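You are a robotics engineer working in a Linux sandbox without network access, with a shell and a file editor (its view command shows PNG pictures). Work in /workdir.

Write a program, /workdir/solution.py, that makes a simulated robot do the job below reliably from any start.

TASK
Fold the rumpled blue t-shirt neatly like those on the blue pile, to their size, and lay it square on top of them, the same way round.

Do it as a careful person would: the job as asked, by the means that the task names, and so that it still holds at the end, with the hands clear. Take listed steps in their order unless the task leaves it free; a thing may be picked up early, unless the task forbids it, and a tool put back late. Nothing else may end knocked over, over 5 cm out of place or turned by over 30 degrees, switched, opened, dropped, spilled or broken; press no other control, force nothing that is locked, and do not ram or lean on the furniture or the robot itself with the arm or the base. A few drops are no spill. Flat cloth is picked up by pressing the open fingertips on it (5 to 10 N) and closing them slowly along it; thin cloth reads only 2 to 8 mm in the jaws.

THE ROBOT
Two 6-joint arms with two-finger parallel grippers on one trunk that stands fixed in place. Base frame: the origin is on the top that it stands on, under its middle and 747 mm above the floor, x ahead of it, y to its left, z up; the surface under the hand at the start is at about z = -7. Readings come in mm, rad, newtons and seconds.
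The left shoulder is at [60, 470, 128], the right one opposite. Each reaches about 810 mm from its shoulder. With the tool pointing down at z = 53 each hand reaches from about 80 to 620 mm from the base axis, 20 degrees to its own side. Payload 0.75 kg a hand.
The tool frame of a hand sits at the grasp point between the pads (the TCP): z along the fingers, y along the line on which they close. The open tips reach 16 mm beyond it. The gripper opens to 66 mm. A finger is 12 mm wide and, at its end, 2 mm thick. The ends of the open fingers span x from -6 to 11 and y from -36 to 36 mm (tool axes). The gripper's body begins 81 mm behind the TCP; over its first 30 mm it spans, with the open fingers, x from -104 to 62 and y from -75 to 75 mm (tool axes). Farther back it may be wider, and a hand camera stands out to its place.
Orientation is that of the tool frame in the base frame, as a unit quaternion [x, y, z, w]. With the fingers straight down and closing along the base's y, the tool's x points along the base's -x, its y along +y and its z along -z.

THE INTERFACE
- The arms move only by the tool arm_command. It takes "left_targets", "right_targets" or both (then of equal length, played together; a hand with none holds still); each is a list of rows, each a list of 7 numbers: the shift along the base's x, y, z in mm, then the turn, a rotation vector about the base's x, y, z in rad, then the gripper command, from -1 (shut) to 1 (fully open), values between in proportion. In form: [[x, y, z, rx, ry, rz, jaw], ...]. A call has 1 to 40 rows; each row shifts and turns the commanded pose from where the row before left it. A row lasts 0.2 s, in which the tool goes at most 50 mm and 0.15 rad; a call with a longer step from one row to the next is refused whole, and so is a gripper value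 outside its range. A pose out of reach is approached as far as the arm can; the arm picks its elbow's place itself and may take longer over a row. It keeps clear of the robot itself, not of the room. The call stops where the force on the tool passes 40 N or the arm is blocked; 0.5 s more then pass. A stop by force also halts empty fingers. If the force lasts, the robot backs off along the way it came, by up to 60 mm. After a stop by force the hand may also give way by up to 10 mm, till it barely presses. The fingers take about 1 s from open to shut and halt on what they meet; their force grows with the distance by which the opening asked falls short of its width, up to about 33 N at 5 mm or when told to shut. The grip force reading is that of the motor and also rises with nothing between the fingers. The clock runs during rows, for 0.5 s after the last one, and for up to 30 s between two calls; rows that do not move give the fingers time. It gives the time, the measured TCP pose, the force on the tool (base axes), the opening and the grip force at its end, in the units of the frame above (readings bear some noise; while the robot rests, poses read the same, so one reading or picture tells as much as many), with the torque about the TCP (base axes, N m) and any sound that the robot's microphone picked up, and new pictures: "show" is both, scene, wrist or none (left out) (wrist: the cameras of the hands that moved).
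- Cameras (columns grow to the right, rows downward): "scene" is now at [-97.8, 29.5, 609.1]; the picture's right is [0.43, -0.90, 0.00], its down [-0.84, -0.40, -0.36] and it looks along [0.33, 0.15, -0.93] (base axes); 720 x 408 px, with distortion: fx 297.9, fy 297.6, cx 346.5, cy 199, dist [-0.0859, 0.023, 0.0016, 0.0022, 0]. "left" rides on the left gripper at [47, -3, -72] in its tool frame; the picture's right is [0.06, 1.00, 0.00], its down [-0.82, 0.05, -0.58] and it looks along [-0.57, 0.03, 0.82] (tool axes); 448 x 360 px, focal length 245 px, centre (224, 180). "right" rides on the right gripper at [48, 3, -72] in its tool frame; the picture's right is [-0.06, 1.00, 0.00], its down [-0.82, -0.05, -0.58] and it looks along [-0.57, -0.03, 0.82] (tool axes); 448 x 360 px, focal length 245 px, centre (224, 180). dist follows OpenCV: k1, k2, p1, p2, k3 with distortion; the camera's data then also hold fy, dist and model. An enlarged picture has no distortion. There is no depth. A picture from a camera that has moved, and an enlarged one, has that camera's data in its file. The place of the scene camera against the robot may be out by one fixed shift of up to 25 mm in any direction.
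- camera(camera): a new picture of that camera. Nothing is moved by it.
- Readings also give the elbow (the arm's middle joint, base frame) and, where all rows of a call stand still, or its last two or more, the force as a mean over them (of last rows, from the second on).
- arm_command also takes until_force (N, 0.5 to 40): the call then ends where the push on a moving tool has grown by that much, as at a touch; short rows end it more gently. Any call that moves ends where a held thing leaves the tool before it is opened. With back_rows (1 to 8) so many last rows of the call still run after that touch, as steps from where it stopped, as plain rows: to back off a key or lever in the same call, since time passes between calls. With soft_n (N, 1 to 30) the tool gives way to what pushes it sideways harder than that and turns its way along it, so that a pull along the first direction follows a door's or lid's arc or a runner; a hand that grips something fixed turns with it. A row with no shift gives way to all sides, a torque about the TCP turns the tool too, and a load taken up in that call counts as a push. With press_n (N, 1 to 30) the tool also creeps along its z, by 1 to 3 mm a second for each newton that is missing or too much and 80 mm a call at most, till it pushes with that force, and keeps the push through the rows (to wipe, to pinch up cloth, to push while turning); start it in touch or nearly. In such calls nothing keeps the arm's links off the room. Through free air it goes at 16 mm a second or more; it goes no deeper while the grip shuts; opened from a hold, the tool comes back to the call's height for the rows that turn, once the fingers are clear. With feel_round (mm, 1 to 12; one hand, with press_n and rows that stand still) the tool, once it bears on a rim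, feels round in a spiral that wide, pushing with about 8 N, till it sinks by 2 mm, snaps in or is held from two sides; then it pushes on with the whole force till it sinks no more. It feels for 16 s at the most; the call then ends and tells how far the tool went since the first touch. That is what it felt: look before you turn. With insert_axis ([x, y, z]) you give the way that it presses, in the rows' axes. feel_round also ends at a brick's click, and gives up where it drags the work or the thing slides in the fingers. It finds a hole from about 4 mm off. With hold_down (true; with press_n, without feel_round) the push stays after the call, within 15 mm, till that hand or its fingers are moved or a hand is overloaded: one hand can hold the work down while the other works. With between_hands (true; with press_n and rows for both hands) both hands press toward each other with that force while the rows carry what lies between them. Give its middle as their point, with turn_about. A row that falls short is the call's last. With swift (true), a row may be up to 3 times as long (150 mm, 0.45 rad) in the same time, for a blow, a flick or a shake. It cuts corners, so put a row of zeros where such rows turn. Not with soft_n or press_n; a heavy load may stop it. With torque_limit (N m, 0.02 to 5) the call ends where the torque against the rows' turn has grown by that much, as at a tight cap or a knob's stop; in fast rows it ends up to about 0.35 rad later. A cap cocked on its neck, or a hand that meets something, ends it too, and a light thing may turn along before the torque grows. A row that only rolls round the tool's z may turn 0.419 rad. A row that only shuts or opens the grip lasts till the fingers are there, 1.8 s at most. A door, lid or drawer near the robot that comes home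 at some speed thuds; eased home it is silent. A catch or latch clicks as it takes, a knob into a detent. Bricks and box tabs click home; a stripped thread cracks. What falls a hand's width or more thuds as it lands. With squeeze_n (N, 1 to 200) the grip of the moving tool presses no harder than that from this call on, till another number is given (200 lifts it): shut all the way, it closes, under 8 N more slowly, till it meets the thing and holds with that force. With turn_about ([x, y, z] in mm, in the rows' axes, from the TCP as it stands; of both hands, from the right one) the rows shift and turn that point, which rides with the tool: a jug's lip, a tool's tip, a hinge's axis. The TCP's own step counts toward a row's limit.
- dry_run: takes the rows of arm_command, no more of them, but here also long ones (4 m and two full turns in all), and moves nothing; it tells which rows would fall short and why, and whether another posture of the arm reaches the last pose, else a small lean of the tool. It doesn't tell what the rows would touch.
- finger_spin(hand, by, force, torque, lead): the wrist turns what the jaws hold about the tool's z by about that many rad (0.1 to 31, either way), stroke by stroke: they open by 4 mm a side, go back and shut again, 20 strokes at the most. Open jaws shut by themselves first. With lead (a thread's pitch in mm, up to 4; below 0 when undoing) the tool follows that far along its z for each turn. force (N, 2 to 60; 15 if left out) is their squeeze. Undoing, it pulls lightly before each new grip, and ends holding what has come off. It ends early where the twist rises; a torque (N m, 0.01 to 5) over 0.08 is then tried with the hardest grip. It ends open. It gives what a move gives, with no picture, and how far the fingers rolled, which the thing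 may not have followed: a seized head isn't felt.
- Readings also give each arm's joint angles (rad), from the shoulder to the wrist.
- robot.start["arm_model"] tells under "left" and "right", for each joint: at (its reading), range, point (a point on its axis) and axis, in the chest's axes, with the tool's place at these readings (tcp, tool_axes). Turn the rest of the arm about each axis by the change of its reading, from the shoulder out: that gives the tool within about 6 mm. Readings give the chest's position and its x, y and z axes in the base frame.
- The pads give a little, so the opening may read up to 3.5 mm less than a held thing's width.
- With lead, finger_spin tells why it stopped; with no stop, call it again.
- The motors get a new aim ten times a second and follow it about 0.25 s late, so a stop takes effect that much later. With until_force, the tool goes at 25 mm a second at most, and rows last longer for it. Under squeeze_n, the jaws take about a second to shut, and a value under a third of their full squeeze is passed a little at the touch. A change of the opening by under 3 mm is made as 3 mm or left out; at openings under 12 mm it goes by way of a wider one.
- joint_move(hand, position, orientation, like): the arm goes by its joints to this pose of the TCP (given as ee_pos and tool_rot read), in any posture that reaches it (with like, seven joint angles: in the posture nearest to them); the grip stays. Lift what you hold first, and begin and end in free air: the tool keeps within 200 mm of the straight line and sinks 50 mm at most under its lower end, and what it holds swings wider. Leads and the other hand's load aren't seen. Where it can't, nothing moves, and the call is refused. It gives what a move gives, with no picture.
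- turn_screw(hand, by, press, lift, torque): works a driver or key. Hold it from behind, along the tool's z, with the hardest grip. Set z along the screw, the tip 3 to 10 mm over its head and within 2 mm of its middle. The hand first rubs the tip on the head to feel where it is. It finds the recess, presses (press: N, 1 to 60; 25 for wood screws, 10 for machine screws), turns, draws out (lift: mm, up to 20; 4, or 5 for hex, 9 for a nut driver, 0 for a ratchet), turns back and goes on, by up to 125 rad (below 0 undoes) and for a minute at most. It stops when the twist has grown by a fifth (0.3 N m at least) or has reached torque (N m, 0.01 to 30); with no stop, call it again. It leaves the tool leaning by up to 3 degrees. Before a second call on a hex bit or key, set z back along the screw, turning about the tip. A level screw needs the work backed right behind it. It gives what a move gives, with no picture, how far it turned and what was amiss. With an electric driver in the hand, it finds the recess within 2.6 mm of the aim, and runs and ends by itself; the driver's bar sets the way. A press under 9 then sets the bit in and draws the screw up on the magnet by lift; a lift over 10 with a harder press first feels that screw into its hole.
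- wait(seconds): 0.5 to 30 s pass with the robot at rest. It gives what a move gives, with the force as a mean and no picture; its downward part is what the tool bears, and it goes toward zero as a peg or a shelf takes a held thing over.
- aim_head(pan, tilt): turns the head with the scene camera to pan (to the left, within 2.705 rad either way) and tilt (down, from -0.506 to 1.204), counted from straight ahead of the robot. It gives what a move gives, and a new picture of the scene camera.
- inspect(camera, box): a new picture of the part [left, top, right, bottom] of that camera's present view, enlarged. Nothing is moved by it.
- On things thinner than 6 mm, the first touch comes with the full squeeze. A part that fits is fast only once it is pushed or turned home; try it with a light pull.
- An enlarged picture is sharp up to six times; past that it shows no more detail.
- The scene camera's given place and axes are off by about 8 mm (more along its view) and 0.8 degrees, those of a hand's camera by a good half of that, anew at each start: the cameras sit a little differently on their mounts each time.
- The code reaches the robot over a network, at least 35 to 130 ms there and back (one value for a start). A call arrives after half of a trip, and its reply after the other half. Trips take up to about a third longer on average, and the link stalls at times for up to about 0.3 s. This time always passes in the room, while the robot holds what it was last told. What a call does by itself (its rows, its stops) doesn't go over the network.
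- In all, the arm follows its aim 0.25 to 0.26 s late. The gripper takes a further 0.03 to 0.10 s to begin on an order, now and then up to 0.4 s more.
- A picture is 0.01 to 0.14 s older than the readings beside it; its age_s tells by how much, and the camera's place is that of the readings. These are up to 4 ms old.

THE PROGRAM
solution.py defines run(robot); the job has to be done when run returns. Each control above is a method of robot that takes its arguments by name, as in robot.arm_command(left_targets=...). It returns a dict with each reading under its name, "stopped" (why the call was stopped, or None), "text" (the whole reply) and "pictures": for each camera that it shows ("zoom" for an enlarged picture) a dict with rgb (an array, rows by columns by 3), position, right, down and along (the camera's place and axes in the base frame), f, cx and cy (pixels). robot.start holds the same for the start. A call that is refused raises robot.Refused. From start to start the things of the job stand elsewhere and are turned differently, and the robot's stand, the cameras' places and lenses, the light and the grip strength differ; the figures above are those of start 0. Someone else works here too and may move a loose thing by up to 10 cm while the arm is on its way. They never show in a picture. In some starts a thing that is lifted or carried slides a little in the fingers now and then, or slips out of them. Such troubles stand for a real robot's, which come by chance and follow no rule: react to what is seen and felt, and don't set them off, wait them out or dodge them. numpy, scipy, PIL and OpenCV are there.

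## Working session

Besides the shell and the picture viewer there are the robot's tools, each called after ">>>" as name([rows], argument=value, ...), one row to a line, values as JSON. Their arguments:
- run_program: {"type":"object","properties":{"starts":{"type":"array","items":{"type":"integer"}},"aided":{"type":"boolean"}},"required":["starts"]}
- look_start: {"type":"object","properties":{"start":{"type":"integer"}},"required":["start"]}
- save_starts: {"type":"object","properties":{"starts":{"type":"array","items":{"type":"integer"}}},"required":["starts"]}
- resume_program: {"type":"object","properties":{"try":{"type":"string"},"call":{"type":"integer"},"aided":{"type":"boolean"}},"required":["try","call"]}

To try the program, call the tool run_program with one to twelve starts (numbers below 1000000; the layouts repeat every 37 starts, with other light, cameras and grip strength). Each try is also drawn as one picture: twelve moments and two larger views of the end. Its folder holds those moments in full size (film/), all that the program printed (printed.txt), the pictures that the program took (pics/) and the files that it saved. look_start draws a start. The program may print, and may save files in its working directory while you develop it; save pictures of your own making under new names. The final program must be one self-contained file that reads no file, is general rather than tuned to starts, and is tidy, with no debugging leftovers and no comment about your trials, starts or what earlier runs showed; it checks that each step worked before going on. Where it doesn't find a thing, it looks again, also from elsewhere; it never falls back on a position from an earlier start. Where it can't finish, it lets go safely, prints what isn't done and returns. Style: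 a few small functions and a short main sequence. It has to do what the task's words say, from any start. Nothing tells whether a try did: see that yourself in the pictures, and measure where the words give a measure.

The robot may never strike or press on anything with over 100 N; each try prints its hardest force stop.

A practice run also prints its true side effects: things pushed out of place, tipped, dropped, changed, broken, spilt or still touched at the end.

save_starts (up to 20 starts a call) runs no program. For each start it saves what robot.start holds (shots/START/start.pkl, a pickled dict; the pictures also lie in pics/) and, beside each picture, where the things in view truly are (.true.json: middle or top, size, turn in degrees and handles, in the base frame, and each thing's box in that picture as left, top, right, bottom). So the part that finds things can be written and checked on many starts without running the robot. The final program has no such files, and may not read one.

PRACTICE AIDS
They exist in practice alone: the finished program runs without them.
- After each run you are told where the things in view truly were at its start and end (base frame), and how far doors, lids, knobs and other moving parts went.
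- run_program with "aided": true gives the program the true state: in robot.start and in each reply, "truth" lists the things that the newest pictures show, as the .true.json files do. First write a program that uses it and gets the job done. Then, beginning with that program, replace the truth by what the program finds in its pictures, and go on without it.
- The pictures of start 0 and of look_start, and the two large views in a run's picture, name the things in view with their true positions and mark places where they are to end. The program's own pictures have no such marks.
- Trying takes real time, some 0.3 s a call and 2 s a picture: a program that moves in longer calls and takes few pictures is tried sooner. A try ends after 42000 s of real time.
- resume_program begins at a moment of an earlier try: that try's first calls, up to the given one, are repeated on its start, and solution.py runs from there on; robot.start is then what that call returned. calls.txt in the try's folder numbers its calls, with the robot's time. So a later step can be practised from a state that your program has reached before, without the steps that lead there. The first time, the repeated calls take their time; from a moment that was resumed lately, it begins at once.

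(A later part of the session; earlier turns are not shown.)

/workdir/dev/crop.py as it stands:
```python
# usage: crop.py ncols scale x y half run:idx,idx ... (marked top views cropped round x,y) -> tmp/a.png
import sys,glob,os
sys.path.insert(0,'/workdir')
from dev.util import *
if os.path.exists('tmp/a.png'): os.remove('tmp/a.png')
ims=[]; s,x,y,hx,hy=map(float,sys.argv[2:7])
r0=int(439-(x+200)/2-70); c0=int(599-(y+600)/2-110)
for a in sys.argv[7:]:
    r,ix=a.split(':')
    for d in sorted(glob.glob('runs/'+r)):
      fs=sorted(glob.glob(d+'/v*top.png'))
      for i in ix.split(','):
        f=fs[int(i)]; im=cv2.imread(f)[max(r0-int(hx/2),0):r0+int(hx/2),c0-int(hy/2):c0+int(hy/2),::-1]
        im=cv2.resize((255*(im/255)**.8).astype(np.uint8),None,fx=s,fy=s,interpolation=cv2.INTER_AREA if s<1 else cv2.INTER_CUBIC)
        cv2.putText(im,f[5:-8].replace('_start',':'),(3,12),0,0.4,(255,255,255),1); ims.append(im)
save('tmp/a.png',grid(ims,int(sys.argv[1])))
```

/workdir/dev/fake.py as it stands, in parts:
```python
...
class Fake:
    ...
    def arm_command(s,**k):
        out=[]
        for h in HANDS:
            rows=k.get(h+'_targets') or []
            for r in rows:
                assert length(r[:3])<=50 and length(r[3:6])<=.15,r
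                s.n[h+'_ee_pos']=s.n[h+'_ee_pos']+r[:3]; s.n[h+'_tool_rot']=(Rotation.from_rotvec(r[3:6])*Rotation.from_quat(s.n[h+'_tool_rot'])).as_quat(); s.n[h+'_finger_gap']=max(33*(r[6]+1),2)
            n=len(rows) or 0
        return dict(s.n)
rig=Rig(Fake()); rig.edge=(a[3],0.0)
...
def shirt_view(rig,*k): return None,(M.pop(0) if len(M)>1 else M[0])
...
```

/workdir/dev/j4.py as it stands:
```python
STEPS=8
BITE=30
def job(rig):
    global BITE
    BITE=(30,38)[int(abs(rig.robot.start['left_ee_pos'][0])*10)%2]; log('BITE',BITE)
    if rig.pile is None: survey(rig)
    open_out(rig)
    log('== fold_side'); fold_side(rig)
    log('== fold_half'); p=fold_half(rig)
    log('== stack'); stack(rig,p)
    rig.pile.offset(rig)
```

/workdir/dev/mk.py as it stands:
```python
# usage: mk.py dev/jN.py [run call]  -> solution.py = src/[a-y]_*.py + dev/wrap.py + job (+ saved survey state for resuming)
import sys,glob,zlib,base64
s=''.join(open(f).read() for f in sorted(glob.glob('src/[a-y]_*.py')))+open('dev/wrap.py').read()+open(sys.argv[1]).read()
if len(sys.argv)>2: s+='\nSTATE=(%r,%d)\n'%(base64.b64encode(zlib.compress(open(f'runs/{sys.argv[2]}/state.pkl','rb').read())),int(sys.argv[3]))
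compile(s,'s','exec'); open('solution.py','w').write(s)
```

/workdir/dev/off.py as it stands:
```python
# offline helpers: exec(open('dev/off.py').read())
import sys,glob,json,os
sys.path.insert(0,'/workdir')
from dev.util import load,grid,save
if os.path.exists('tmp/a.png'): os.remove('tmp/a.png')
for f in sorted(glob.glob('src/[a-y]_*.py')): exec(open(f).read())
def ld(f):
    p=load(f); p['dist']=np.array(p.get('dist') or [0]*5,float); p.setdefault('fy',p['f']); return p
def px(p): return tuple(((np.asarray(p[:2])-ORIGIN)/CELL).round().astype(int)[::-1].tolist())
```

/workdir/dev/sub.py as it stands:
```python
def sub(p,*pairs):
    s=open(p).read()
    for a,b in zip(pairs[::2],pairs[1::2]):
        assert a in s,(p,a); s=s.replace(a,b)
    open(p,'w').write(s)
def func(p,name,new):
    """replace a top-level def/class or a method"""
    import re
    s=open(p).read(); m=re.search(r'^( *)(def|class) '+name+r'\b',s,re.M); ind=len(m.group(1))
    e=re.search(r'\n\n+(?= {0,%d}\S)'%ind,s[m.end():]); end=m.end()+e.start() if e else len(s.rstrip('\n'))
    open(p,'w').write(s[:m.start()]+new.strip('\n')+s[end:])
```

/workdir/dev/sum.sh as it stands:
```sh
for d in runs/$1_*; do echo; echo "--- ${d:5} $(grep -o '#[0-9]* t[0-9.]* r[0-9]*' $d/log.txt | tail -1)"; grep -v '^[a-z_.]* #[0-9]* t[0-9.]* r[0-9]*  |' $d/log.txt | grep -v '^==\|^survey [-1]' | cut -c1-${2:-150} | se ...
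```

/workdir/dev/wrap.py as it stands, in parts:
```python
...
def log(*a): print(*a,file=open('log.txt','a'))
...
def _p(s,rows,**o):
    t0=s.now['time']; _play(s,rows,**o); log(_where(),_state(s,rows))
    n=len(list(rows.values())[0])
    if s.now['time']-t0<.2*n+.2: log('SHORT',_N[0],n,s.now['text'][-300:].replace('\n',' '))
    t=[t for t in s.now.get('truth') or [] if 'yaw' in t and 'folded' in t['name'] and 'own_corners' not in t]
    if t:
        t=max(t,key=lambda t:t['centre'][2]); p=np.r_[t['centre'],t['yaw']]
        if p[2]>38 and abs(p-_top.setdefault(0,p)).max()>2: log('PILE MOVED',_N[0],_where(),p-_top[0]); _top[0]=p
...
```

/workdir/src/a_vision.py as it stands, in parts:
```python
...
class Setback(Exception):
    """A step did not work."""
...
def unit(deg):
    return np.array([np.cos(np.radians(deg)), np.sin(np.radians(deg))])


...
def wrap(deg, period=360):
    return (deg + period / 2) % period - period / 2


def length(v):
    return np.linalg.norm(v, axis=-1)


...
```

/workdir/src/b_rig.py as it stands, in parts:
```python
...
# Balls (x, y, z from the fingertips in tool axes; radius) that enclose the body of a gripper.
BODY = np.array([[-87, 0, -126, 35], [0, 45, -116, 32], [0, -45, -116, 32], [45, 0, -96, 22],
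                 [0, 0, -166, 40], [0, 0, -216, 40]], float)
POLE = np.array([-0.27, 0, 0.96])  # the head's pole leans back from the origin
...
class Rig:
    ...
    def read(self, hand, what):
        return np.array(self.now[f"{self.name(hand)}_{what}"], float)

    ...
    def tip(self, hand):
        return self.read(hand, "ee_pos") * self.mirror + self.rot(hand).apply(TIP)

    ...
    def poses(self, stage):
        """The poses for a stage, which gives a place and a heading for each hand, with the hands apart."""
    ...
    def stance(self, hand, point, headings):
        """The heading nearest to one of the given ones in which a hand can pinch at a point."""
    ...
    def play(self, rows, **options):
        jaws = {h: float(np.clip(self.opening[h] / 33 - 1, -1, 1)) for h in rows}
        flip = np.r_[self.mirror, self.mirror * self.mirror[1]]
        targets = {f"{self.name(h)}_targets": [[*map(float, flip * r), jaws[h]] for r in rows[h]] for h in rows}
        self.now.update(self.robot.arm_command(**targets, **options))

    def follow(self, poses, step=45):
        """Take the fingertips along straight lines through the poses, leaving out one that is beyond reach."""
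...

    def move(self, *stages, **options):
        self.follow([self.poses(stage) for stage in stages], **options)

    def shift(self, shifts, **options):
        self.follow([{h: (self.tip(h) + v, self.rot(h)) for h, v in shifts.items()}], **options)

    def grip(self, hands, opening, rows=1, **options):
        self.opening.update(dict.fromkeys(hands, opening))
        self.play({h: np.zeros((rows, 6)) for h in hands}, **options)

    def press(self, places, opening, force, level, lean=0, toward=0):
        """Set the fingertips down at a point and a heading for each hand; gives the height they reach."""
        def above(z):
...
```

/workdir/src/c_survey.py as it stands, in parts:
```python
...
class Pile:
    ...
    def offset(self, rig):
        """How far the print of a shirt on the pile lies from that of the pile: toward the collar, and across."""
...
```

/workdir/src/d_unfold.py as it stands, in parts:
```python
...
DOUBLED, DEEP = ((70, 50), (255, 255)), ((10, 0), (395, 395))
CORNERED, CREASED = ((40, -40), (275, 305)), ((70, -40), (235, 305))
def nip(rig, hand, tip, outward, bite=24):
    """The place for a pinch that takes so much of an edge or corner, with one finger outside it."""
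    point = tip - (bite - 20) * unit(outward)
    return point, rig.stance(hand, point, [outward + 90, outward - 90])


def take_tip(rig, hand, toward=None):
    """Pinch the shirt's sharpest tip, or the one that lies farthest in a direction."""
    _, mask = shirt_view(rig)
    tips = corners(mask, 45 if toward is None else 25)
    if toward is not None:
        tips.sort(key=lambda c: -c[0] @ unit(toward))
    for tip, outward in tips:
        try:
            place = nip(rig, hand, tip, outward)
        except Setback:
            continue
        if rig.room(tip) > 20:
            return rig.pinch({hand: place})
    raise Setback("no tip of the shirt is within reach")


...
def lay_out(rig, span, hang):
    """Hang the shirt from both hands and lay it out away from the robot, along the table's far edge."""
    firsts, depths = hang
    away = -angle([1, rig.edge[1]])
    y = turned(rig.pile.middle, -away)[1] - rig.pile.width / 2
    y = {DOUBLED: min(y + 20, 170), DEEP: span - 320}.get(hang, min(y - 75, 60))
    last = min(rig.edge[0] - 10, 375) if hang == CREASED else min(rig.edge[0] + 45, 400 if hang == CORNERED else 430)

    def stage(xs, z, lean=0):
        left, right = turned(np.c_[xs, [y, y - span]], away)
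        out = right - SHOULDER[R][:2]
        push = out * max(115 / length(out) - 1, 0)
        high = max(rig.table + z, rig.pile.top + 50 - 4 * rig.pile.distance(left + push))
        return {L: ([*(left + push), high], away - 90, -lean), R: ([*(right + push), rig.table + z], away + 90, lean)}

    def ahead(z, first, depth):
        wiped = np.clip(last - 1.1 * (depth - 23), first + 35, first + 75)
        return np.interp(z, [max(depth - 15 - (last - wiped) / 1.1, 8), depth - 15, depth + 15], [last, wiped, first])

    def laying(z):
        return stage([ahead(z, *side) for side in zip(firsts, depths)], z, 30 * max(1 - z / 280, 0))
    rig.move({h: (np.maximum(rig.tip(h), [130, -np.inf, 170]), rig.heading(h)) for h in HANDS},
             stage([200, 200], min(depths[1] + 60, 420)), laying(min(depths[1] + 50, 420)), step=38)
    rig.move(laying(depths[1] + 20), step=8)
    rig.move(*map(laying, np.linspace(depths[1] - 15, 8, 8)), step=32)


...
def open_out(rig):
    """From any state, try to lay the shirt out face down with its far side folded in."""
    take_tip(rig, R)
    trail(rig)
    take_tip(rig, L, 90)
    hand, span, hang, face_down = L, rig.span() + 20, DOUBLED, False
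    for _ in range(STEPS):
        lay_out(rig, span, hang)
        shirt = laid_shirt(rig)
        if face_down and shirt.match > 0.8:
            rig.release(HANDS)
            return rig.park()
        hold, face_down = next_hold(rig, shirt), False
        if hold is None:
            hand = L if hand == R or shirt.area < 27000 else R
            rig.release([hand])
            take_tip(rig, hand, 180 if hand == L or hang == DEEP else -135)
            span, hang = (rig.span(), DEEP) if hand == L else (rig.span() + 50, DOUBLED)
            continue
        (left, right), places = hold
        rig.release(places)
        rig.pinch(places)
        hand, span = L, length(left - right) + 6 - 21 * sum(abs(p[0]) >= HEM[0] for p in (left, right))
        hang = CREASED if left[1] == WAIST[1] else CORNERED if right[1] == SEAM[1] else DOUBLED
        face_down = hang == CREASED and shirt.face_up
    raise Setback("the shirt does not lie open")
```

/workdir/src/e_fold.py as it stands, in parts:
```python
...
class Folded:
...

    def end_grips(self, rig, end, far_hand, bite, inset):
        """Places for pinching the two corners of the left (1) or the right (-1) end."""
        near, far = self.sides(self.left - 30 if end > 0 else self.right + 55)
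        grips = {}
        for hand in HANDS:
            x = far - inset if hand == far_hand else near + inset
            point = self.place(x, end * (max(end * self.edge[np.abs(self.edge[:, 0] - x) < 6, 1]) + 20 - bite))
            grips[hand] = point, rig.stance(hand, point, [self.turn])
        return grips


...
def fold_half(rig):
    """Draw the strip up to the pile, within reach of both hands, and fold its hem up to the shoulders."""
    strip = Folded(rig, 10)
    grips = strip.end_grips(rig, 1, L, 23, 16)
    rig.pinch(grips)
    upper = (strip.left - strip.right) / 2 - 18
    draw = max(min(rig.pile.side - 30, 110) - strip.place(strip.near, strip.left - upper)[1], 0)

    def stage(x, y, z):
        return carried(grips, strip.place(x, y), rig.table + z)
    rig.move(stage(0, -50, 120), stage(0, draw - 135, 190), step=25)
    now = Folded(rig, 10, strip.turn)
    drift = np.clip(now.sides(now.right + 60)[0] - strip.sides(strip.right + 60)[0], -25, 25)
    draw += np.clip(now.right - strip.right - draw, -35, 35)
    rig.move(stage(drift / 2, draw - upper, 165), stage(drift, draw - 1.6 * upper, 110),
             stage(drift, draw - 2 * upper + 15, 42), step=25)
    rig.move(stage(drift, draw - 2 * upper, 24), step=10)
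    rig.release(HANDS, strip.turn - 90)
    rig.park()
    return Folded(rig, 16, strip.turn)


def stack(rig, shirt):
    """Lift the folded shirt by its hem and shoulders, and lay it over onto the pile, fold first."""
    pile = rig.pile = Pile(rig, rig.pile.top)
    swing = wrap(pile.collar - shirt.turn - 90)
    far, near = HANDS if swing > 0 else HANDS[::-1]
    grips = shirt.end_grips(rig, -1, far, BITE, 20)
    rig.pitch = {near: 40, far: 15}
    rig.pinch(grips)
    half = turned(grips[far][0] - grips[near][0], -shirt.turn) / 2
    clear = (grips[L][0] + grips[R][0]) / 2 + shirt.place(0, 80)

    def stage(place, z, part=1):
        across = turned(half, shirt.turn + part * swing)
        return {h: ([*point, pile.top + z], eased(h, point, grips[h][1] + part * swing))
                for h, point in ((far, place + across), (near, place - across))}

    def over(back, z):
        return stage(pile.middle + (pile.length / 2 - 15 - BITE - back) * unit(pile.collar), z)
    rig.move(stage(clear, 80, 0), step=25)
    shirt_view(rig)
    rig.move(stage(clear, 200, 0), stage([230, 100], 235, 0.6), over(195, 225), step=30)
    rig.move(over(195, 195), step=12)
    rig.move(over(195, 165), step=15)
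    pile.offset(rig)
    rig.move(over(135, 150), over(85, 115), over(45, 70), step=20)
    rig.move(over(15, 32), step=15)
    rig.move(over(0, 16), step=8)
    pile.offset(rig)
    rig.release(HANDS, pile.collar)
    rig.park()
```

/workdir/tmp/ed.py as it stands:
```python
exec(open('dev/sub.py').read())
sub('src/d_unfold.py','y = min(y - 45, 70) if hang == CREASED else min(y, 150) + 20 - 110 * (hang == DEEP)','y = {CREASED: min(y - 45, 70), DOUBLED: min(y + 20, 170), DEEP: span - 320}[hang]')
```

View /workdir/tmp/a.png

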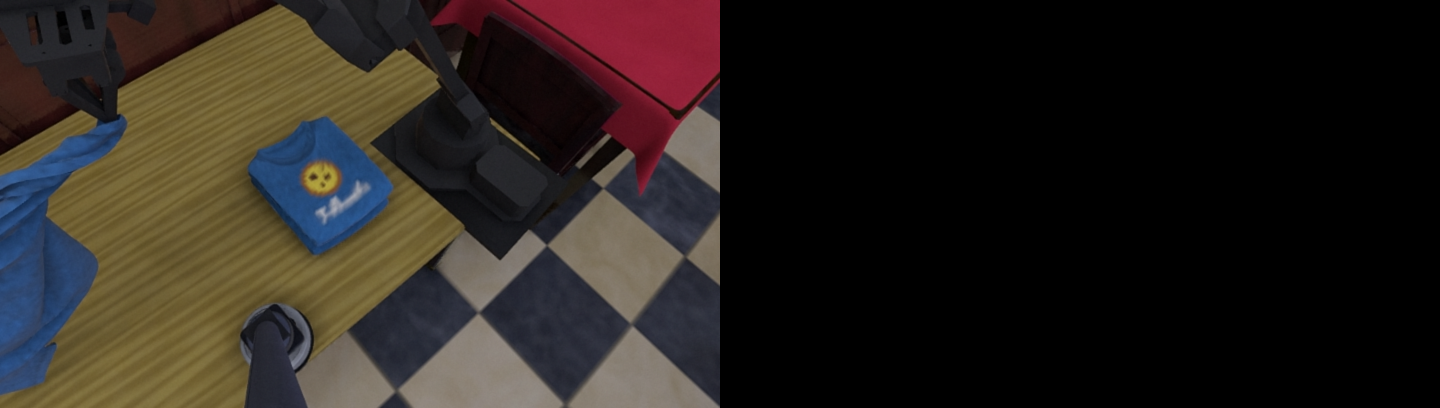

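```bash
cd /workdir
sed -n '/== fold_side/,$p' runs/036_start42/log.txt | grep -v SHORT | sed 's/ T\[.*//; s/ r[0-9]* / /' | cut -c1-230; grep -E ' #(8[5-9]) ' runs/036_start46/log.txt | sed 's/ T\[.*//; s/ r[0-9]* / /' | cut -c1-200;  grep -E ' #(5[6-9]) ' runs/036_start42/log.txt | sed 's/ r[0-9]* / /' | cut -c1-250
```

```text
== fold_side
FOLDED turn 6.5 near,far,right,left [  65.  380. -381.   51.] size 315 432
pinch.press.move #70 t140.5  |l [77,-1,65] h-73 t2 F[1,-3,3] g39.8 |r [68,-264,44] h96 t1 F[0,1,5] g39.8 
pinch.press.move #71 t141.5  |l [82,-1,45] h-73 t5 F[2,12,3] g39.6 |r [71,-261,21] h96 t2 F[0,1,5] g39.8 
pinch.press.grip #72 t143.2  |l [82,-3,42] h-73 t5 F[3,-2,10] g39.4 |r [71,-261,11] h96 t2 F[0,1,5] g39.8 
pinch.press.grip #73 t144.8  |l [82,-3,41] h-73 t5 F[4,-6,14] g39.4 |r [71,-260,1] h96 t2 F[0,1,5] g39.8 
pinch.press.grip #74 t146.4  |l [82,-3,41] h-73 t5 F[4,-4,10] g39.4 |r [71,-259,-7] h96 t2 F[0,0,12] g39.8 
pinch.press.grip #75 t148.0  |l [82,-3,41] h-73 t5 F[3,-4,12] g39.4 |r [71,-259,-7] h96 t2 F[-1,0,12] g39.8 
fold_side.pinch.grip #76 t149.5  |l [78,-1,32] h-73 t6 F[0,5,2] g0.0 |r [71,-257,-7] h97 t3 F[1,4,13] g1.9 
pinch.press.move #77 t150.9 stopped in row 4 (left hand): the arm was blocked (arm near the robot's body); t |l [81,1,67] h-74 t3 F[-1,9,-4] g54.2 
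pinch.press.move #78 t151.9  |l [83,-2,49] h-73 t9 F[0,12,3] g54.0 
pinch.press.grip #79 t152.7  |l [83,-2,49] h-73 t9 F[1,12,4] g54.0 
fold_side.pinch.grip #80 t154.3  |l [79,-1,44] h-73 t10 F[0,3,2] g0.0 
pinch.press.move #81 t155.7  |l [82,-3,65] h-73 t0 F[2,-6,7] g65.8 
pinch.press.move #82 t156.5  |l [83,-4,64] h-73 t0 F[1,-4,5] g65.8 
pinch.press.grip #83 t157.3  |l [83,-4,64] h-73 t0 F[1,2,4] g65.8 
fold_side.pinch.grip #84 t159.0  |l [82,-3,61] h-73 t0 F[0,-3,4] g0.0 
FAILED the fingers did not catch the cloth
take_tip.pinch.grip #85 t152.5  |r [36,-70,36] h73 t10 F[0,1,4] g0.0 
pinch.press.move #86 t154.0  |r [36,-72,62] h72 t5 F[0,6,1] g66.1 
pinch.press.move #87 t155.0  |r [36,-71,42] h72 t8 F[0,4,8] g65.7 
pinch.press.grip #88 t155.7  |r [36,-71,41] h72 t9 F[1,3,8] g65.5 
take_tip.pinch.grip #89 t157.2  |r [35,-69,42] h72 t9 F[0,3,1] g0.0 
open_out.release.move #56 t107.7  |l [391,95,68] h-86 t1 F[12,-13,0] g25.9 |r [416,-285,77] h94 t2 F[11,5,-1] g26.2  T[[346,105,-1],[110,83,-7],[64,-249,-6],[263,-240,0],[313,-321,-7]]
pinch.press.move #57 t109.9  |l [157,62,61] h-83 t3 F[1,-2,4] g40.1 |r [204,-294,55] h94 t2 F[2,1,5] g40.3  T[[346,105,-1],[110,83,-7],[64,-249,-6],[263,-240,0],[313,-321,-7]]
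pinch.press.move #58 t111.6  |l [151,66,-1] h-83 t0 F[1,-2,4] g40.1 |r [201,-292,1] h94 t0 F[1,1,5] g40.3  T[[346,105,-1],[110,83,-7],[64,-249,-6],[263,-240,1],[312,-321,-7]]
pinch.press.grip #59 t113.2  |l [151,64,-5] h-83 t1 F[0,-1,16] g40.1 |r [203,-290,-7] h94 t1 F[-1,0,20] g39.8  T[[345,105,-1],[111,81,-7],[65,-249,-5],[263,-239,0],[312,-321,-7]]
```

```bash
cd /workdir && python3 - <<'EOF'
exec(open('dev/sub.py').read())
sub('src/b_rig.py','''BODY = np.array([[-87, 0, -126, 35], [0, 45, -116, 32], [0, -45, -116, 32], [45, 0, -96, 22],
                 [0, 0, -166, 40], [0, 0, -216, 40]], float)''','''BODY = np.array([[-87, 0, -126, 35], [0, 45, -116, 32], [0, -45, -116, 32], [45, 0, -96, 22],
                 [0, 28, -62, 19], [0, -28, -62, 19], [0, 0, -166, 40], [0, 0, -216, 40]], float)''')
func('src/b_rig.py','move','''
    def move(self, *stages, **options):
        """Go through the stages, planning the hands' poses along the longer legs as well."""
        last, way = {h: (self.tip(h), self.heading(h)) for h in stages[0]}, []
        for stage in stages:
            legs = {h: (goal[0] - last[h][0], wrap(goal[1] - last[h][1])) for h, goal in stage.items()}
            for part in np.linspace(0, 1, int(max(length(v) for v, _ in legs.values()) / 170) + 2)[1:-1]:
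                way.append({h: (last[h][0] + part * v, last[h][1] + part * w) for h, (v, w) in legs.items()})
            way.append(stage)
            last = {h: (np.array(goal[0]), goal[1]) for h, goal in stage.items()}
        self.follow([self.poses(stage) for stage in way], **options)
''')
func('src/b_rig.py','press','''
    def press(self, places, opening, force, level, sweep=None):
        """Set the fingertips down at a point and a heading for each hand; gives the height they reach."""
        def above(z):
            return {h: ([*point, level + z], heading, 0 if sweep is None or h == L else 8 * unit(sweep - heading)[1], True)
                    for h, (point, heading) in places.items()}
        self.opening.update(dict.fromkeys(places, opening))
        self.move(above(110), above(45))
        self.move(above(8), step=20)
        for _ in range(9):
            before = np.array([self.tip(h)[2] for h in places])
            self.grip(places, opening, 5, press_n=force)
            heights = np.array([self.tip(h)[2] for h in places])
            if max(before - heights) < force:
                return heights.min()
        raise Setback("the fingers found no surface")
''')
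func('src/b_rig.py','pinch','''
    def pinch(self, places, sweep=None, thick=0.15):
        """Pinch up the cloth, trying again more widely with a hand that holds less than so thick.

        With a direction to sweep in, one finger pins the cloth while the other gathers all its layers.
        """
        empty = places
        for opening in (40 if sweep is None else 50, 56, 66):
            height = self.press(empty, opening, 8, self.table, sweep)
            if sweep is None:
                self.table = (self.table + np.clip(height - 1, -15, 8)) / 2
            else:
                self.opening.update(dict.fromkeys(empty, 0))
                self.play({h: np.tile([*(opening / 8 * unit(sweep + wrap(heading + 90 - sweep, 180))), 0, 0, 0, 0], (4, 1))
                           for h, (_, heading) in empty.items()})
            self.grip(empty, 0)
            empty = {h: place for h, place in places.items() if self.read(h, "finger_gap") <= thick}
            if not empty:
                return self.shift(dict.fromkeys(places, [0, 0, 35]))
            self.grip(empty, opening)
        raise Setback("the fingers did not catch the cloth")
''')
sub('src/d_unfold.py','''    last = min(rig.edge[0] - 10, 375) if hang == CREASED else min(rig.edge[0] + 45, 400 if hang == CORNERED else 430)
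''','''    last = min(rig.edge[0] - 15, 430 if hang in (DOUBLED, DEEP) else 382 + 0.6 * y)
''','min(y + 20, 170)','min(y + 45, 180)',
'''    return point, rig.stance(hand, point, [outward + 90, outward - 90])''',
'''    return point, rig.stance(hand, point, [outward + 90] if hand == L else [outward + 90, outward - 90])''',
'''    """The place for a pinch that takes so much of an edge or corner, with one finger outside it."""''',
'''    """The place for a pinch that takes so much of an edge or corner, with one finger outside it.

    The left hand has only one way round, from which it turns along with the shirt and twists no corner.
    """''',
'''        if hold is None:
''','''        if hang == CORNERED and (hold is None or L not in hold[1]):
            break
        if hold is None:
''')
sub('src/e_fold.py','def end_grips(self, rig, end, far_hand, bite, inset):','def end_grips(self, rig, end, far_hand, depth, inset):',
'+ 20 - bite))','- depth))','L, 23, 16)','L, 3, 16)','far, BITE, 20)','far, BITE - 25, 22)',
'''    rig.pitch = {near: 40, far: 15}
    rig.pinch(grips)''','''    rig.pitch = {near: 30, far: 10}
    rig.pinch(grips, shirt.turn + 90, 4)''','/ 2 - 18\n','/ 2 - 20\n',
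'''    shirt_view(rig)
    rig.move(stage(clear, 200''','''    rig.move(stage(clear, 200''','''    pile.offset(rig)
    rig.move(over(135''','''    rig.move(over(135''')
sub('dev/j4.py',"BITE=30\n","BITE=35\n","""    global BITE
    BITE=(30,38)[int(abs(rig.robot.start['left_ee_pos'][0])*10)%2]; log('BITE',BITE)
""","")
sub('dev/sum.sh','88,20','103,20')
sub('dev/wrap.py',"s.now['text'][-300:].replace('\\n',' ')","__import__('re').findall(r'row \\d+: ([^;]*; short by [\\d.]*)',s.now['text'])[:1]")
EOF
grep -h 'fold_half.pinch.grip' runs/03[3-6]*/log.txt | grep -o ' g[0-9.]*' | tr -d '\n'; echo; time python3 dev/fake.py 84 241 4 592 | sed -n '/stack/,/^lay/p' | head -9
```

```text
 g4.0 g4.3 g2.2 g3.3 g3.8 g3.4 g4.0 g2.9 g2.8 g3.1 g3.2 g3.5 g3.4 g3.6 g3.2 g4.0 g2.9 g2.2 g1.8 g3.5 g3.6 g3.2 g3.6 g2.5
stack
   l [274, 331, 208] h-36 r0 p30 c0 | r [311, -389, 208] h34 r0 p9 c0
   l [248, 182, 176] h-28 r0 p30 c0 | r [322, -297, 176] h22 r0 p9 c0
   l [222, 34, 145] h-19 r0 p30 c0 | r [333, -206, 145] h11 r0 p9 c0
   l [196, -115, 113] h-10 r0 p45 c6 | r [344, -115, 113] h0 r8 p9 c0
   l [196, -115, 48] h-10 r0 p30 c0 | r [344, -115, 48] h0 r8 p9 c0
   l [196, -115, 11] h-10 r0 p30 c0 | r [344, -115, 11] h0 r8 p9 c0
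   l [196, -115, 113] h-10 r0 p45 c6 | r [344, -115, 113] h0 r8 p9 c0
   l [196, -115, 48] h-10 r0 p30 c0 | r [344, -115, 48] h0 r8 p9 c0Traceback (most recent call last):
  File "/workdir/dev/fake.py", line 45, in <module>
    print('stack'); stack(rig,p)
                    ~~~~~^^^^^^^
  File "<string>", line 106, in stack
  File "<string>", line 228, in pinch
Setback: the fingers did not catch the cloth

real	0m2.434s
user	0m2.347s
sys	0m0.226s
```

```bash
cd /workdir && sed -i 's/max(33\*(r\[6\]+1),2)/max(33*(r[6]+1),5)/' dev/fake.py && python3 dev/fake.py 137 192 182 368 | awk '/^[a-z]/{print} /c[0-9][0-9][0-9]/{print}' | head -20; python3 dev/mk.py dev/j4.py; tail -9 solution.py
```

```text
fold_side
fold_half
stack
lay
   l [105, 20, 423] h-90 r0 p42 c44 | r [100, -320, 423] h90 r-5 p15 c111
STEPS=8
BITE=35
def job(rig):
    if rig.pile is None: survey(rig)
    open_out(rig)
    log('== fold_side'); fold_side(rig)
    log('== fold_half'); p=fold_half(rig)
    log('== stack'); stack(rig,p)
    rig.pile.offset(rig)
```

>>> run_program(starts=[39,41,42,43,45,46,58,60], aided=true)

```text
start 39: the program ran to its end; ended at 231 s after 116 calls; force stops 0; side effects: shop shirt is still touched; picture: runs/038_start39/film.png
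truly, at the start (base frame, mm): rumpled blue t-shirt middle [201.0, -207.0, 19.0], its own corners (two of the hem, then the upper outer ends) [[182.0, -202.0, -6.0], [222.0, -256.0, -6.0], [247.0, -289.0, -2.0], [128.0, -140.0, -6.0]], the middle of its top edge [212.0, -321.0, -6.0], 24% lying open; folded blue t-shirt middle [184.0, 232.0, 45.0], turned 87.0 degrees; folded blue t-shirt middle [171.0, 233.0, 24.0], turned 89.0 degrees; folded blue t-shirt middle [180.0, 230.0, 3.0], turned 86.0 degrees
truly, at the end (base frame, mm): rumpled blue t-shirt middle [315.0, -20.0, 6.0], its own corners (two of the hem, then the upper outer ends) [[287.0, -133.0, -2.0], [391.0, -116.0, -3.0], [265.0, -38.0, 0.0], [344.0, -36.0, 9.0]], the middle of its top edge [326.0, -121.0, -5.0], 26% lying open; folded blue t-shirt middle [180.0, 230.0, 3.0], turned 86.0 degrees; folded blue t-shirt middle [171.0, 234.0, 24.0], turned 89.0 degrees; folded blue t-shirt middle [183.0, 233.0, 45.0], turned 87.0 degrees

start 41: the program ran to its end; ended at 246 s after 127 calls; force stops 0; side effects: shop shirt is still touched; picture: runs/038_start41/film.png
truly, at the start (base frame, mm): rumpled blue t-shirt middle [126.0, 146.0, 23.0], its own corners (two of the hem, then the upper outer ends) [[143.0, 139.0, -2.0], [111.0, 197.0, -2.0], [91.0, 234.0, 2.0], [189.0, 70.0, -2.0]], the middle of its top edge [130.0, 261.0, -2.0], 24% lying open; folded blue t-shirt middle [84.0, -241.0, 49.0], turned -94.0 degrees; folded blue t-shirt middle [97.0, -243.0, 28.0], turned -93.0 degrees; folded blue t-shirt middle [89.0, -239.0, 7.0], turned -96.0 degrees
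truly, at the end (base frame, mm): rumpled blue t-shirt middle [394.0, 51.0, 9.0], its own corners (two of the hem, then the upper outer ends) [[391.0, -186.0, -1.0], [309.0, 10.0, 13.0], [303.0, 182.0, 7.0], [273.0, -10.0, 10.0]], the middle of its top edge [413.0, 210.0, 8.0], 40% lying open; folded blue t-shirt middle [89.0, -240.0, 7.0], turned -96.0 degrees; folded blue t-shirt middle [97.0, -244.0, 28.0], turned -93.0 degrees; folded blue t-shirt middle [84.0, -242.0, 49.0], turned -95.0 degrees

start 42: the program ran to its end; ended at 161 s after 76 calls; force stops 0; side effects: shop shirt is still touched; picture: runs/038_start42/film.png
truly, at the start (base frame, mm): rumpled blue t-shirt middle [262.0, -199.0, 17.0], its own corners (two of the hem, then the upper outer ends) [[247.0, -187.0, -7.0], [264.0, -252.0, -7.0], [275.0, -293.0, -3.0], [219.0, -110.0, -8.0]], the middle of its top edge [231.0, -309.0, -7.0], 24% lying open; folded blue t-shirt middle [203.0, 244.0, 43.0], turned 94.0 degrees; folded blue t-shirt middle [190.0, 244.0, 22.0], turned 95.0 degrees; folded blue t-shirt middle [199.0, 241.0, 2.0], turned 92.0 degrees
truly, at the end (base frame, mm): rumpled blue t-shirt middle [64.0, 33.0, 116.0], its own corners (two of the hem, then the upper outer ends) [[74.0, 123.0, 76.0], [39.0, 89.0, 309.0], [40.0, 5.0, 47.0], [84.0, -19.0, -1.0]], the middle of its top edge [54.0, -46.0, 9.0], 13% lying open; folded blue t-shirt middle [203.0, 245.0, 43.0], turned 93.0 degrees; folded blue t-shirt middle [190.0, 245.0, 22.0], turned 95.0 degrees; folded blue t-shirt middle [199.0, 242.0, 2.0], turned 92.0 degrees

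start 43: the program ran to its end; ended at 197 s after 106 calls; force stops 0; side effects: shop shirt is still touched; picture: runs/038_start43/film.png
truly, at the start (base frame, mm): rumpled blue t-shirt middle [147.0, -170.0, 20.0], its own corners (two of the hem, then the upper outer ends) [[128.0, -168.0, -4.0], [176.0, -215.0, -4.0], [206.0, -244.0, 0.0], [64.0, -116.0, -4.0]], the middle of its top edge [177.0, -281.0, -4.0], 24% lying open; folded blue t-shirt middle [137.0, 192.0, 47.0], turned 92.0 degrees; folded blue t-shirt middle [124.0, 193.0, 26.0], turned 93.0 degrees; folded blue t-shirt middle [133.0, 190.0, 5.0], turned 91.0 degrees
truly, at the end (base frame, mm): rumpled blue t-shirt middle [166.0, -156.0, 2.0], its own corners (two of the hem, then the upper outer ends) [[356.0, -1.0, 27.0], [400.0, -282.0, -1.0], [85.0, -356.0, 10.0], [10.0, -66.0, 24.0]], the middle of its top edge [-16.0, -157.0, -3.0], 73% lying open; folded blue t-shirt middle [133.0, 190.0, 5.0], turned 91.0 degrees; folded blue t-shirt middle [137.0, 193.0, 47.0], turned 92.0 degrees; folded blue t-shirt middle [124.0, 193.0, 26.0], turned 93.0 degrees

start 45: the program ran to its end; ended at 242 s after 117 calls; force stops 1, the hardest at 54 N; side effects: none; picture: runs/038_start45/film.png
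truly, at the start (base frame, mm): rumpled blue t-shirt middle [295.0, -241.0, 19.0], its own corners (two of the hem, then the upper outer ends) [[276.0, -239.0, -5.0], [324.0, -285.0, -5.0], [355.0, -314.0, -1.0], [212.0, -188.0, -6.0]], the middle of its top edge [326.0, -351.0, -5.0], 24% lying open; folded blue t-shirt middle [176.0, 163.0, 45.0], turned 96.0 degrees
truly, at the end (base frame, mm): rumpled blue t-shirt middle [166.0, 189.0, 67.0], its own corners (two of the hem, then the upper outer ends) [[92.0, 66.0, 81.0], [32.0, 163.0, 63.0], [156.0, 122.0, 72.0], [310.0, 150.0, 10.0]], the middle of its top edge [135.0, 242.0, 86.0], 34% lying open; folded blue t-shirt middle [176.0, 163.0, 45.0], turned 96.0 degrees; folded blue t-shirt middle [172.0, 160.0, 3.0], turned 95.0 degrees

start 46: the program ran to its end; ended at 243 s after 124 calls; force stops 0; side effects: shop shirt is still touched; picture: runs/038_start46/film.png
truly, at the start (base frame, mm): rumpled blue t-shirt middle [225.0, 192.0, 26.0], its own corners (two of the hem, then the upper outer ends) [[241.0, 181.0, 1.0], [223.0, 245.0, 1.0], [210.0, 286.0, 5.0], [271.0, 104.0, 1.0]], the middle of its top edge [254.0, 303.0, 1.0], 23% lying open; folded blue t-shirt middle [160.0, -225.0, 52.0], turned -94.0 degrees; folded blue t-shirt middle [173.0, -226.0, 31.0], turned -92.0 degrees; folded blue t-shirt middle [165.0, -223.0, 10.0], turned -95.0 degrees
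truly, at the end (base frame, mm): rumpled blue t-shirt middle [305.0, 22.0, 16.0], its own corners (two of the hem, then the upper outer ends) [[356.0, 100.0, 28.0], [306.0, 98.0, 11.0], [330.0, 43.0, 14.0], [272.0, 47.0, 28.0]], the middle of its top edge [336.0, 105.0, 6.0], 22% lying open; folded blue t-shirt middle [165.0, -223.0, 10.0], turned -95.0 degrees; folded blue t-shirt middle [173.0, -227.0, 31.0], turned -92.0 degrees; folded blue t-shirt middle [160.0, -225.0, 52.0], turned -94.0 degrees

start 58: the program ran to its end; ended at 232 s after 109 calls; force stops 0; side effects: shop shirt is still touched; picture: runs/038_start58/film.png
truly, at the start (base frame, mm): rumpled blue t-shirt middle [279.0, -72.0, 22.0], its own corners (two of the hem, then the upper outer ends) [[260.0, -68.0, -2.0], [304.0, -118.0, -2.0], [333.0, -150.0, 2.0], [200.0, -12.0, -3.0]], the middle of its top edge [301.0, -184.0, -2.0], 24% lying open; folded blue t-shirt middle [237.0, 298.0, 49.0], turned 93.0 degrees; folded blue t-shirt middle [224.0, 298.0, 27.0], turned 94.0 degrees; folded blue t-shirt middle [233.0, 295.0, 7.0], turned 91.0 degrees
truly, at the end (base frame, mm): rumpled blue t-shirt middle [349.0, 305.0, 122.0], its own corners (two of the hem, then the upper outer ends) [[377.0, 251.0, 225.0], [319.0, 361.0, 222.0], [378.0, 275.0, 131.0], [336.0, 333.0, 129.0]], the middle of its top edge [373.0, 283.0, 209.0], 10% lying open; folded blue t-shirt middle [237.0, 298.0, 49.0], turned 93.0 degrees; folded blue t-shirt middle [224.0, 298.0, 27.0], turned 94.0 degrees; folded blue t-shirt middle [233.0, 295.0, 7.0], turned 91.0 degrees

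start 60: the program ran to its end; ended at 243 s after 130 calls; force stops 0; side effects: shop shirt is still touched; picture: runs/038_start60/film.png
truly, at the start (base frame, mm): rumpled blue t-shirt middle [126.0, -220.0, 20.0], its own corners (two of the hem, then the upper outer ends) [[110.0, -211.0, -5.0], [135.0, -273.0, -5.0], [152.0, -312.0, -1.0], [71.0, -138.0, -5.0]], the middle of its top edge [111.0, -334.0, -5.0], 24% lying open; folded blue t-shirt middle [114.0, 224.0, 46.0], turned 96.0 degrees; folded blue t-shirt middle [101.0, 223.0, 25.0], turned 97.0 degrees
truly, at the end (base frame, mm): rumpled blue t-shirt middle [266.0, -44.0, 7.0], its own corners (two of the hem, then the upper outer ends) [[198.0, -126.0, 6.0], [343.0, -128.0, 5.0], [227.0, -54.0, 4.0], [287.0, -58.0, 9.0]], the middle of its top edge [250.0, -141.0, -3.0], 26% lying open; folded blue t-shirt middle [110.0, 222.0, 4.0], turned 95.0 degrees; folded blue t-shirt middle [114.0, 225.0, 46.0], turned 96.0 degrees; folded blue t-shirt middle [101.0, 224.0, 25.0], turned 97.0 degrees
```

```bash
cd /workdir; bash dev/sum.sh 038 | sed 's/\[\[[-0-9,]*\],\[[-0-9,]*\]\] -> //g; s/ t[0-9.]* r[0-9]*//g' | cut -c1-620; for r in 39 41 45 46 58 60; do echo -n "$r hem:"; grep 'fold_half.pinch.grip' runs/038_start$r/log.txt | grep -o ' g[0-9.]*' | tr -d '\n'; echo -n ' collar:'; grep 'stack.pinch.grip' runs/038_start$r/log.txt | grep -o '|[lr]\| g[0-9]\.[0-9]*' | tr -d '\n'; echo; done
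```

```text
--- 038_start39 #116
0.96 a127 4.5 up 67088; (F1,[R]);0.95 a-172 5.9 down 90784; (TURN,[L,R]);0.97 a179 4.6 up 81956; (TURN,[L,R]);0.96 a179 5.4 down 82060;F -1.5  305 431;F -1.5  251 415;F 0.0  182 426;F -0.5  183 428;F -0.5  197 316;F -0.5  191 212;FAILED the fingers did not catch the cloth;
--- 038_start41 #127
0.88 a-72 14.5 down 68752; None;0.88 a-127 9.9 down 40992; None;0.77 a-66 18.0 up 88192; None;0.84 a-9 14.5 down 60228; None;0.78 a-97 20.8 up 82792; None;0.92 a-151 8.6 down 53244; (D,[R]);0.72 a69 12.9 down 31580; None;0.83 a73 9.4 down 24120; None;FAILED the shirt does not lie open;
--- 038_start42 #76
0.85 a-123 5.7 down 19100; None;0.8 a-93 14.8 down 79604; None;0.97 a132 3.3 down 68188; (F1,[R]);0.86 a-171 13.0 up 79504; (TURN,[L,R]);open_out.lay_out.move #76 stopped in row 6 Rhand): the held thingLthe tool; the commanded pose |l [64,68,326] h-86 t7 F[0,4,-;FAILED the shirt slipped out of the fingers;
--- 038_start43 #106
0.98 a-88 3.1 down 65724; (D,[L]);0.86 a-49 4.7 down 26336; None;0.97 a-80 3.3 down 39608; None;0.79 a37 16.0 down 51772; None;0.77 a-80 22.9 down 79940; None;take_tip.pinch.shift #106 stopped in row 1 Rhand): the held thingLthe tool; the commanded pose |r [5,-210,16] h108 t2 F[0,2,2;FAILED the shirt slipped out of the fingers;
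--- 038_start45 #116
0.96 a138 4.6 up 68820; (F1,[R]);0.95 a-162 7.0 down 90792; (TURN,[L,R]);0.97 a-172 4.2 up 81672; (TURN,[L,R]);0.95 a-172 5.7 down 77432;F 5.0  293 433;F 5.0  238 358;F 8.5  180 411;F 6.0  182 423;F 6.0  162 283;F 6.0  197 206;stack.pinch #102 stopped in row 2 Rhand): the force on the tool passed its limit at 54 N (t |l [341,-207,7] h-44 t46 F[-2,9,1] g18.;SHORT 102 4 [];OFFSET None;OFFSET None;
--- 038_start46 #124
0.89 a-59 9.3 down 52988; None;0.97 a142 4.0 up 63928; (F1,[R]);0.88 a-165 10.9 down 81936; (TURN,[L,R]);0.94 a-168 5.9 up 78164; (TURN,[L,R]);0.94 a-168 6.1 down 78152;F 10.5  295 412;F 10.5  248 340;F 13.0  190 410;F 13.0  182 410;F 13.0  182 299;F 13.0  193 203;FAILED the fingers did not catch the cloth;
--- 038_start58 #109
0.98 a134 3.3 up 71788; (F1,[R]);0.96 a-167 4.4 down 91632; (TURN,[L,R]);0.96 a-173 5.6 up 84796; (TURN,[L,R]);0.98 a-176 3.6 down 82944;F 3.0  309 433;F 3.0  244 394;F 3.5  177 421;F 4.5  178 421;F 4.5  153 335;F 4.5  194 211;SHORT 107 12 ["the arm can't take that pose from this posture; short by 12.0"];SHORT 108 10 ["the arm can't take that pose from this posture; short by 16.0"];SHORT 109 9 ["the arm can't take that pose from this posture; short by 13.0"];FAILED an arm did not get to its place;
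--- 038_start60 #130
0.85 a-111 6.1 down 24772; None;0.67 a-89 17.8 down 51812; None;0.9 a132 10.8 down 71776; (F1,[R]);0.94 a-171 6.6 up 82208; (TURN,[L,R]);0.97 a-172 4.8 down 86024;F 5.0  305 432;F 5.0  263 421;F 6.5  189 424;F 6.5  187 427;F 6.5  159 318;F 6.5  197 204;FAILED the fingers did not catch the cloth;
39 hem: g3.6 g3.5 collar:|l g1.6|r g3.7|l|r|l g1.4|r g1.9|l|r|l g1.7|r g0.0|l|r
41 hem: collar:
45 hem: g3.2 g3.2 collar:|l g6.8|r g4.4
46 hem: g2.5 g2.2 collar:|l g2.9|r g6.5|l|l g2.3|l|l g0.0|l
58 hem: g3.6 g2.9 collar:|l g6.1|r g4.3
60 hem: g4.3 g3.7 collar:|l g5.9|r g3.7|r|r g0.0|r|r g3.4|r
```

```bash
cd /workdir && python3 dev/crop.py 6 0.92 280 -150 200 270 038_start39:-6,-3,-1 038_start41:-6,-3,-1 038_start45:-6,-3,-1 038_start46:-6,-3,-1 038_start58:-6,-3,-1 038_start60:-6,-3,-1
```

```text
(no output)
```

View /workdir/tmp/a.png

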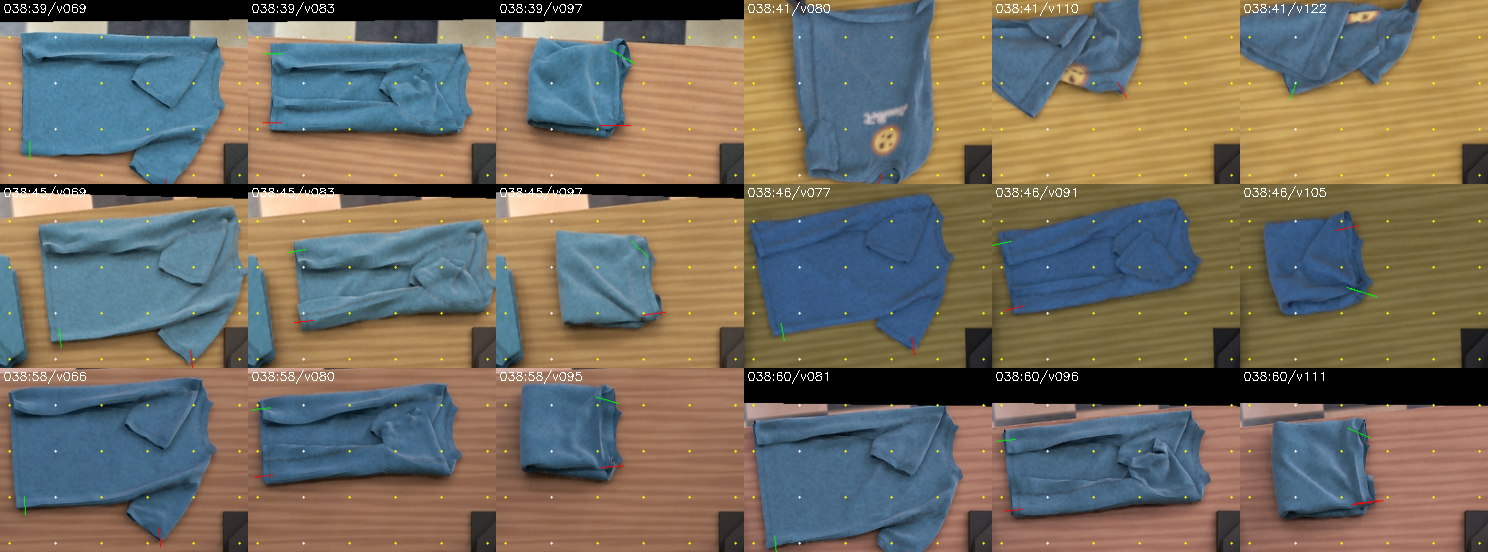

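```bash
cd /workdir && python3 dev/end.py 360 -1 033_start42 033_start58 034_start39 034_start45; python3 - <<'EOF'
import json,glob
f=sorted(glob.glob('shots/3/pics/*scene.true.json'))[0]
print(open(f).read()[:1200].replace('\n','').replace('  ',''))
EOF
for r in 033_start58 034_start39 034_start45; do sed -n '/== stack/,$p' runs/$r/log.txt | python3 -c "
import sys,re,json,numpy as np
o=[]
for l in sys.stdin:
    m=re.search(r' t([\d.]+) .* T(\[.*\])',l)
    if m: T=np.array(json.loads(m[2])); o.append(f'{float(m[1])%100:.0f}s:{np.linalg.norm(T[0]-T[1]):.0f}')
print(*o)"; done
```

```text
{"time_s": 0.0, "things": [{"name": "rumpled blue t-shirt", "centre": [228.0, -202.0, 26.0], "corners": [[268.0, -110.0, 31.0], [109.0, -140.0, 7.0], [224.0, -316.0, 8.0], [345.0, -207.0, 5.0]], "top_z": 73.0, "own_corners": [[209.0, -200.0, 1.0], [257.0, -247.0, 1.0], [288.0, -276.0, 5.0], [145.0, -148.0, 1.0]], "lies_open": 0.24, "neck": [259.0, -313.0, 1.0], "box": [285, 142, 397, 264]}, {"name": "folded blue t-shirt", "centre": [240.0, 218.0, 52.0], "size": [189.0, 229.0, 21.0], "yaw": 91.0, "tilt": 0, "foot_top_z": [41.0, 62.0], "box": [37, 206, 169, 366]}, {"name": "folded blue t-shirt", "centre": [227.0, 218.0, 31.0], "size": [189.0, 229.0, 21.0], "yaw": 92.0, "tilt": 0, "foot_top_z": [18.0, 43.0], "box": [57, 215, 175, 372]}, {"name": "folded blue t-shirt", "centre": [235.0, 215.0, 10.0], "size": [189.0, 229.0, 21.0], "yaw": 89.0, "tilt": 0, "foot_top_z": [-3.0, 22.0], "box": [95, 216, 181, 365]}]}
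92s:106 94s:106 95s:106 97s:109 98s:108 4s:144 6s:158 8s:160 10s:163 12s:170 14s:177 16s:176 18s:174 22s:174
9s:79 10s:80 12s:81 13s:84 14s:84 20s:111 22s:123 23s:121 26s:139 28s:142 30s:147 31s:146 32s:146 37s:146
95s:69 96s:69 98s:71 100s:74 0s:74 6s:150 8s:164 9s:171 12s:176 14s:170 16s:174 18s:173 20s:169 25s:169
```

View /workdir/tmp/a.png

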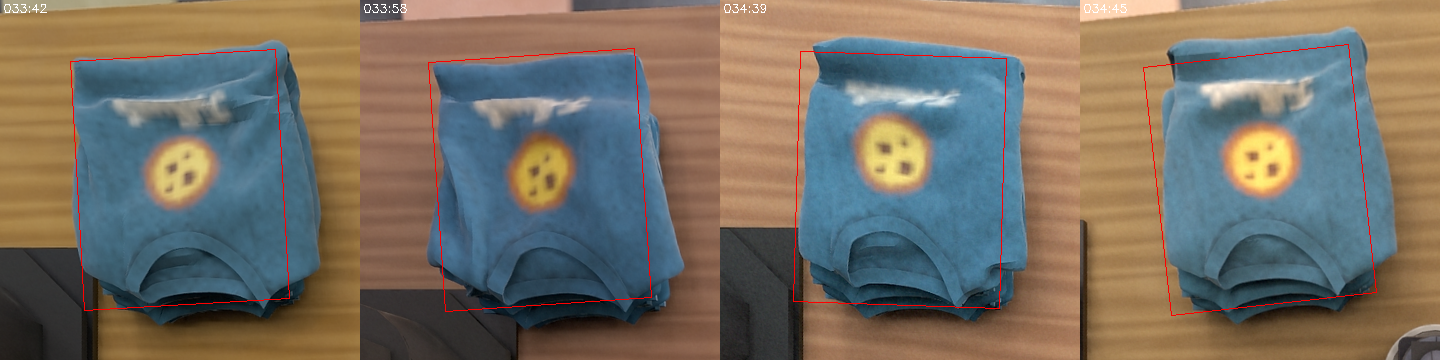

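```bash
cd /workdir
python3 dev/crop.py 9 0.5 220 -120 270 330 038_start41:0,1,2,4,6,8,10,12,13 038_start43:0,1,2,3,5,7,9 038_start46:2,4 038_start42:0,1,2,4 038_start60:0,1,2,4,6
```

```text
(no output)
```

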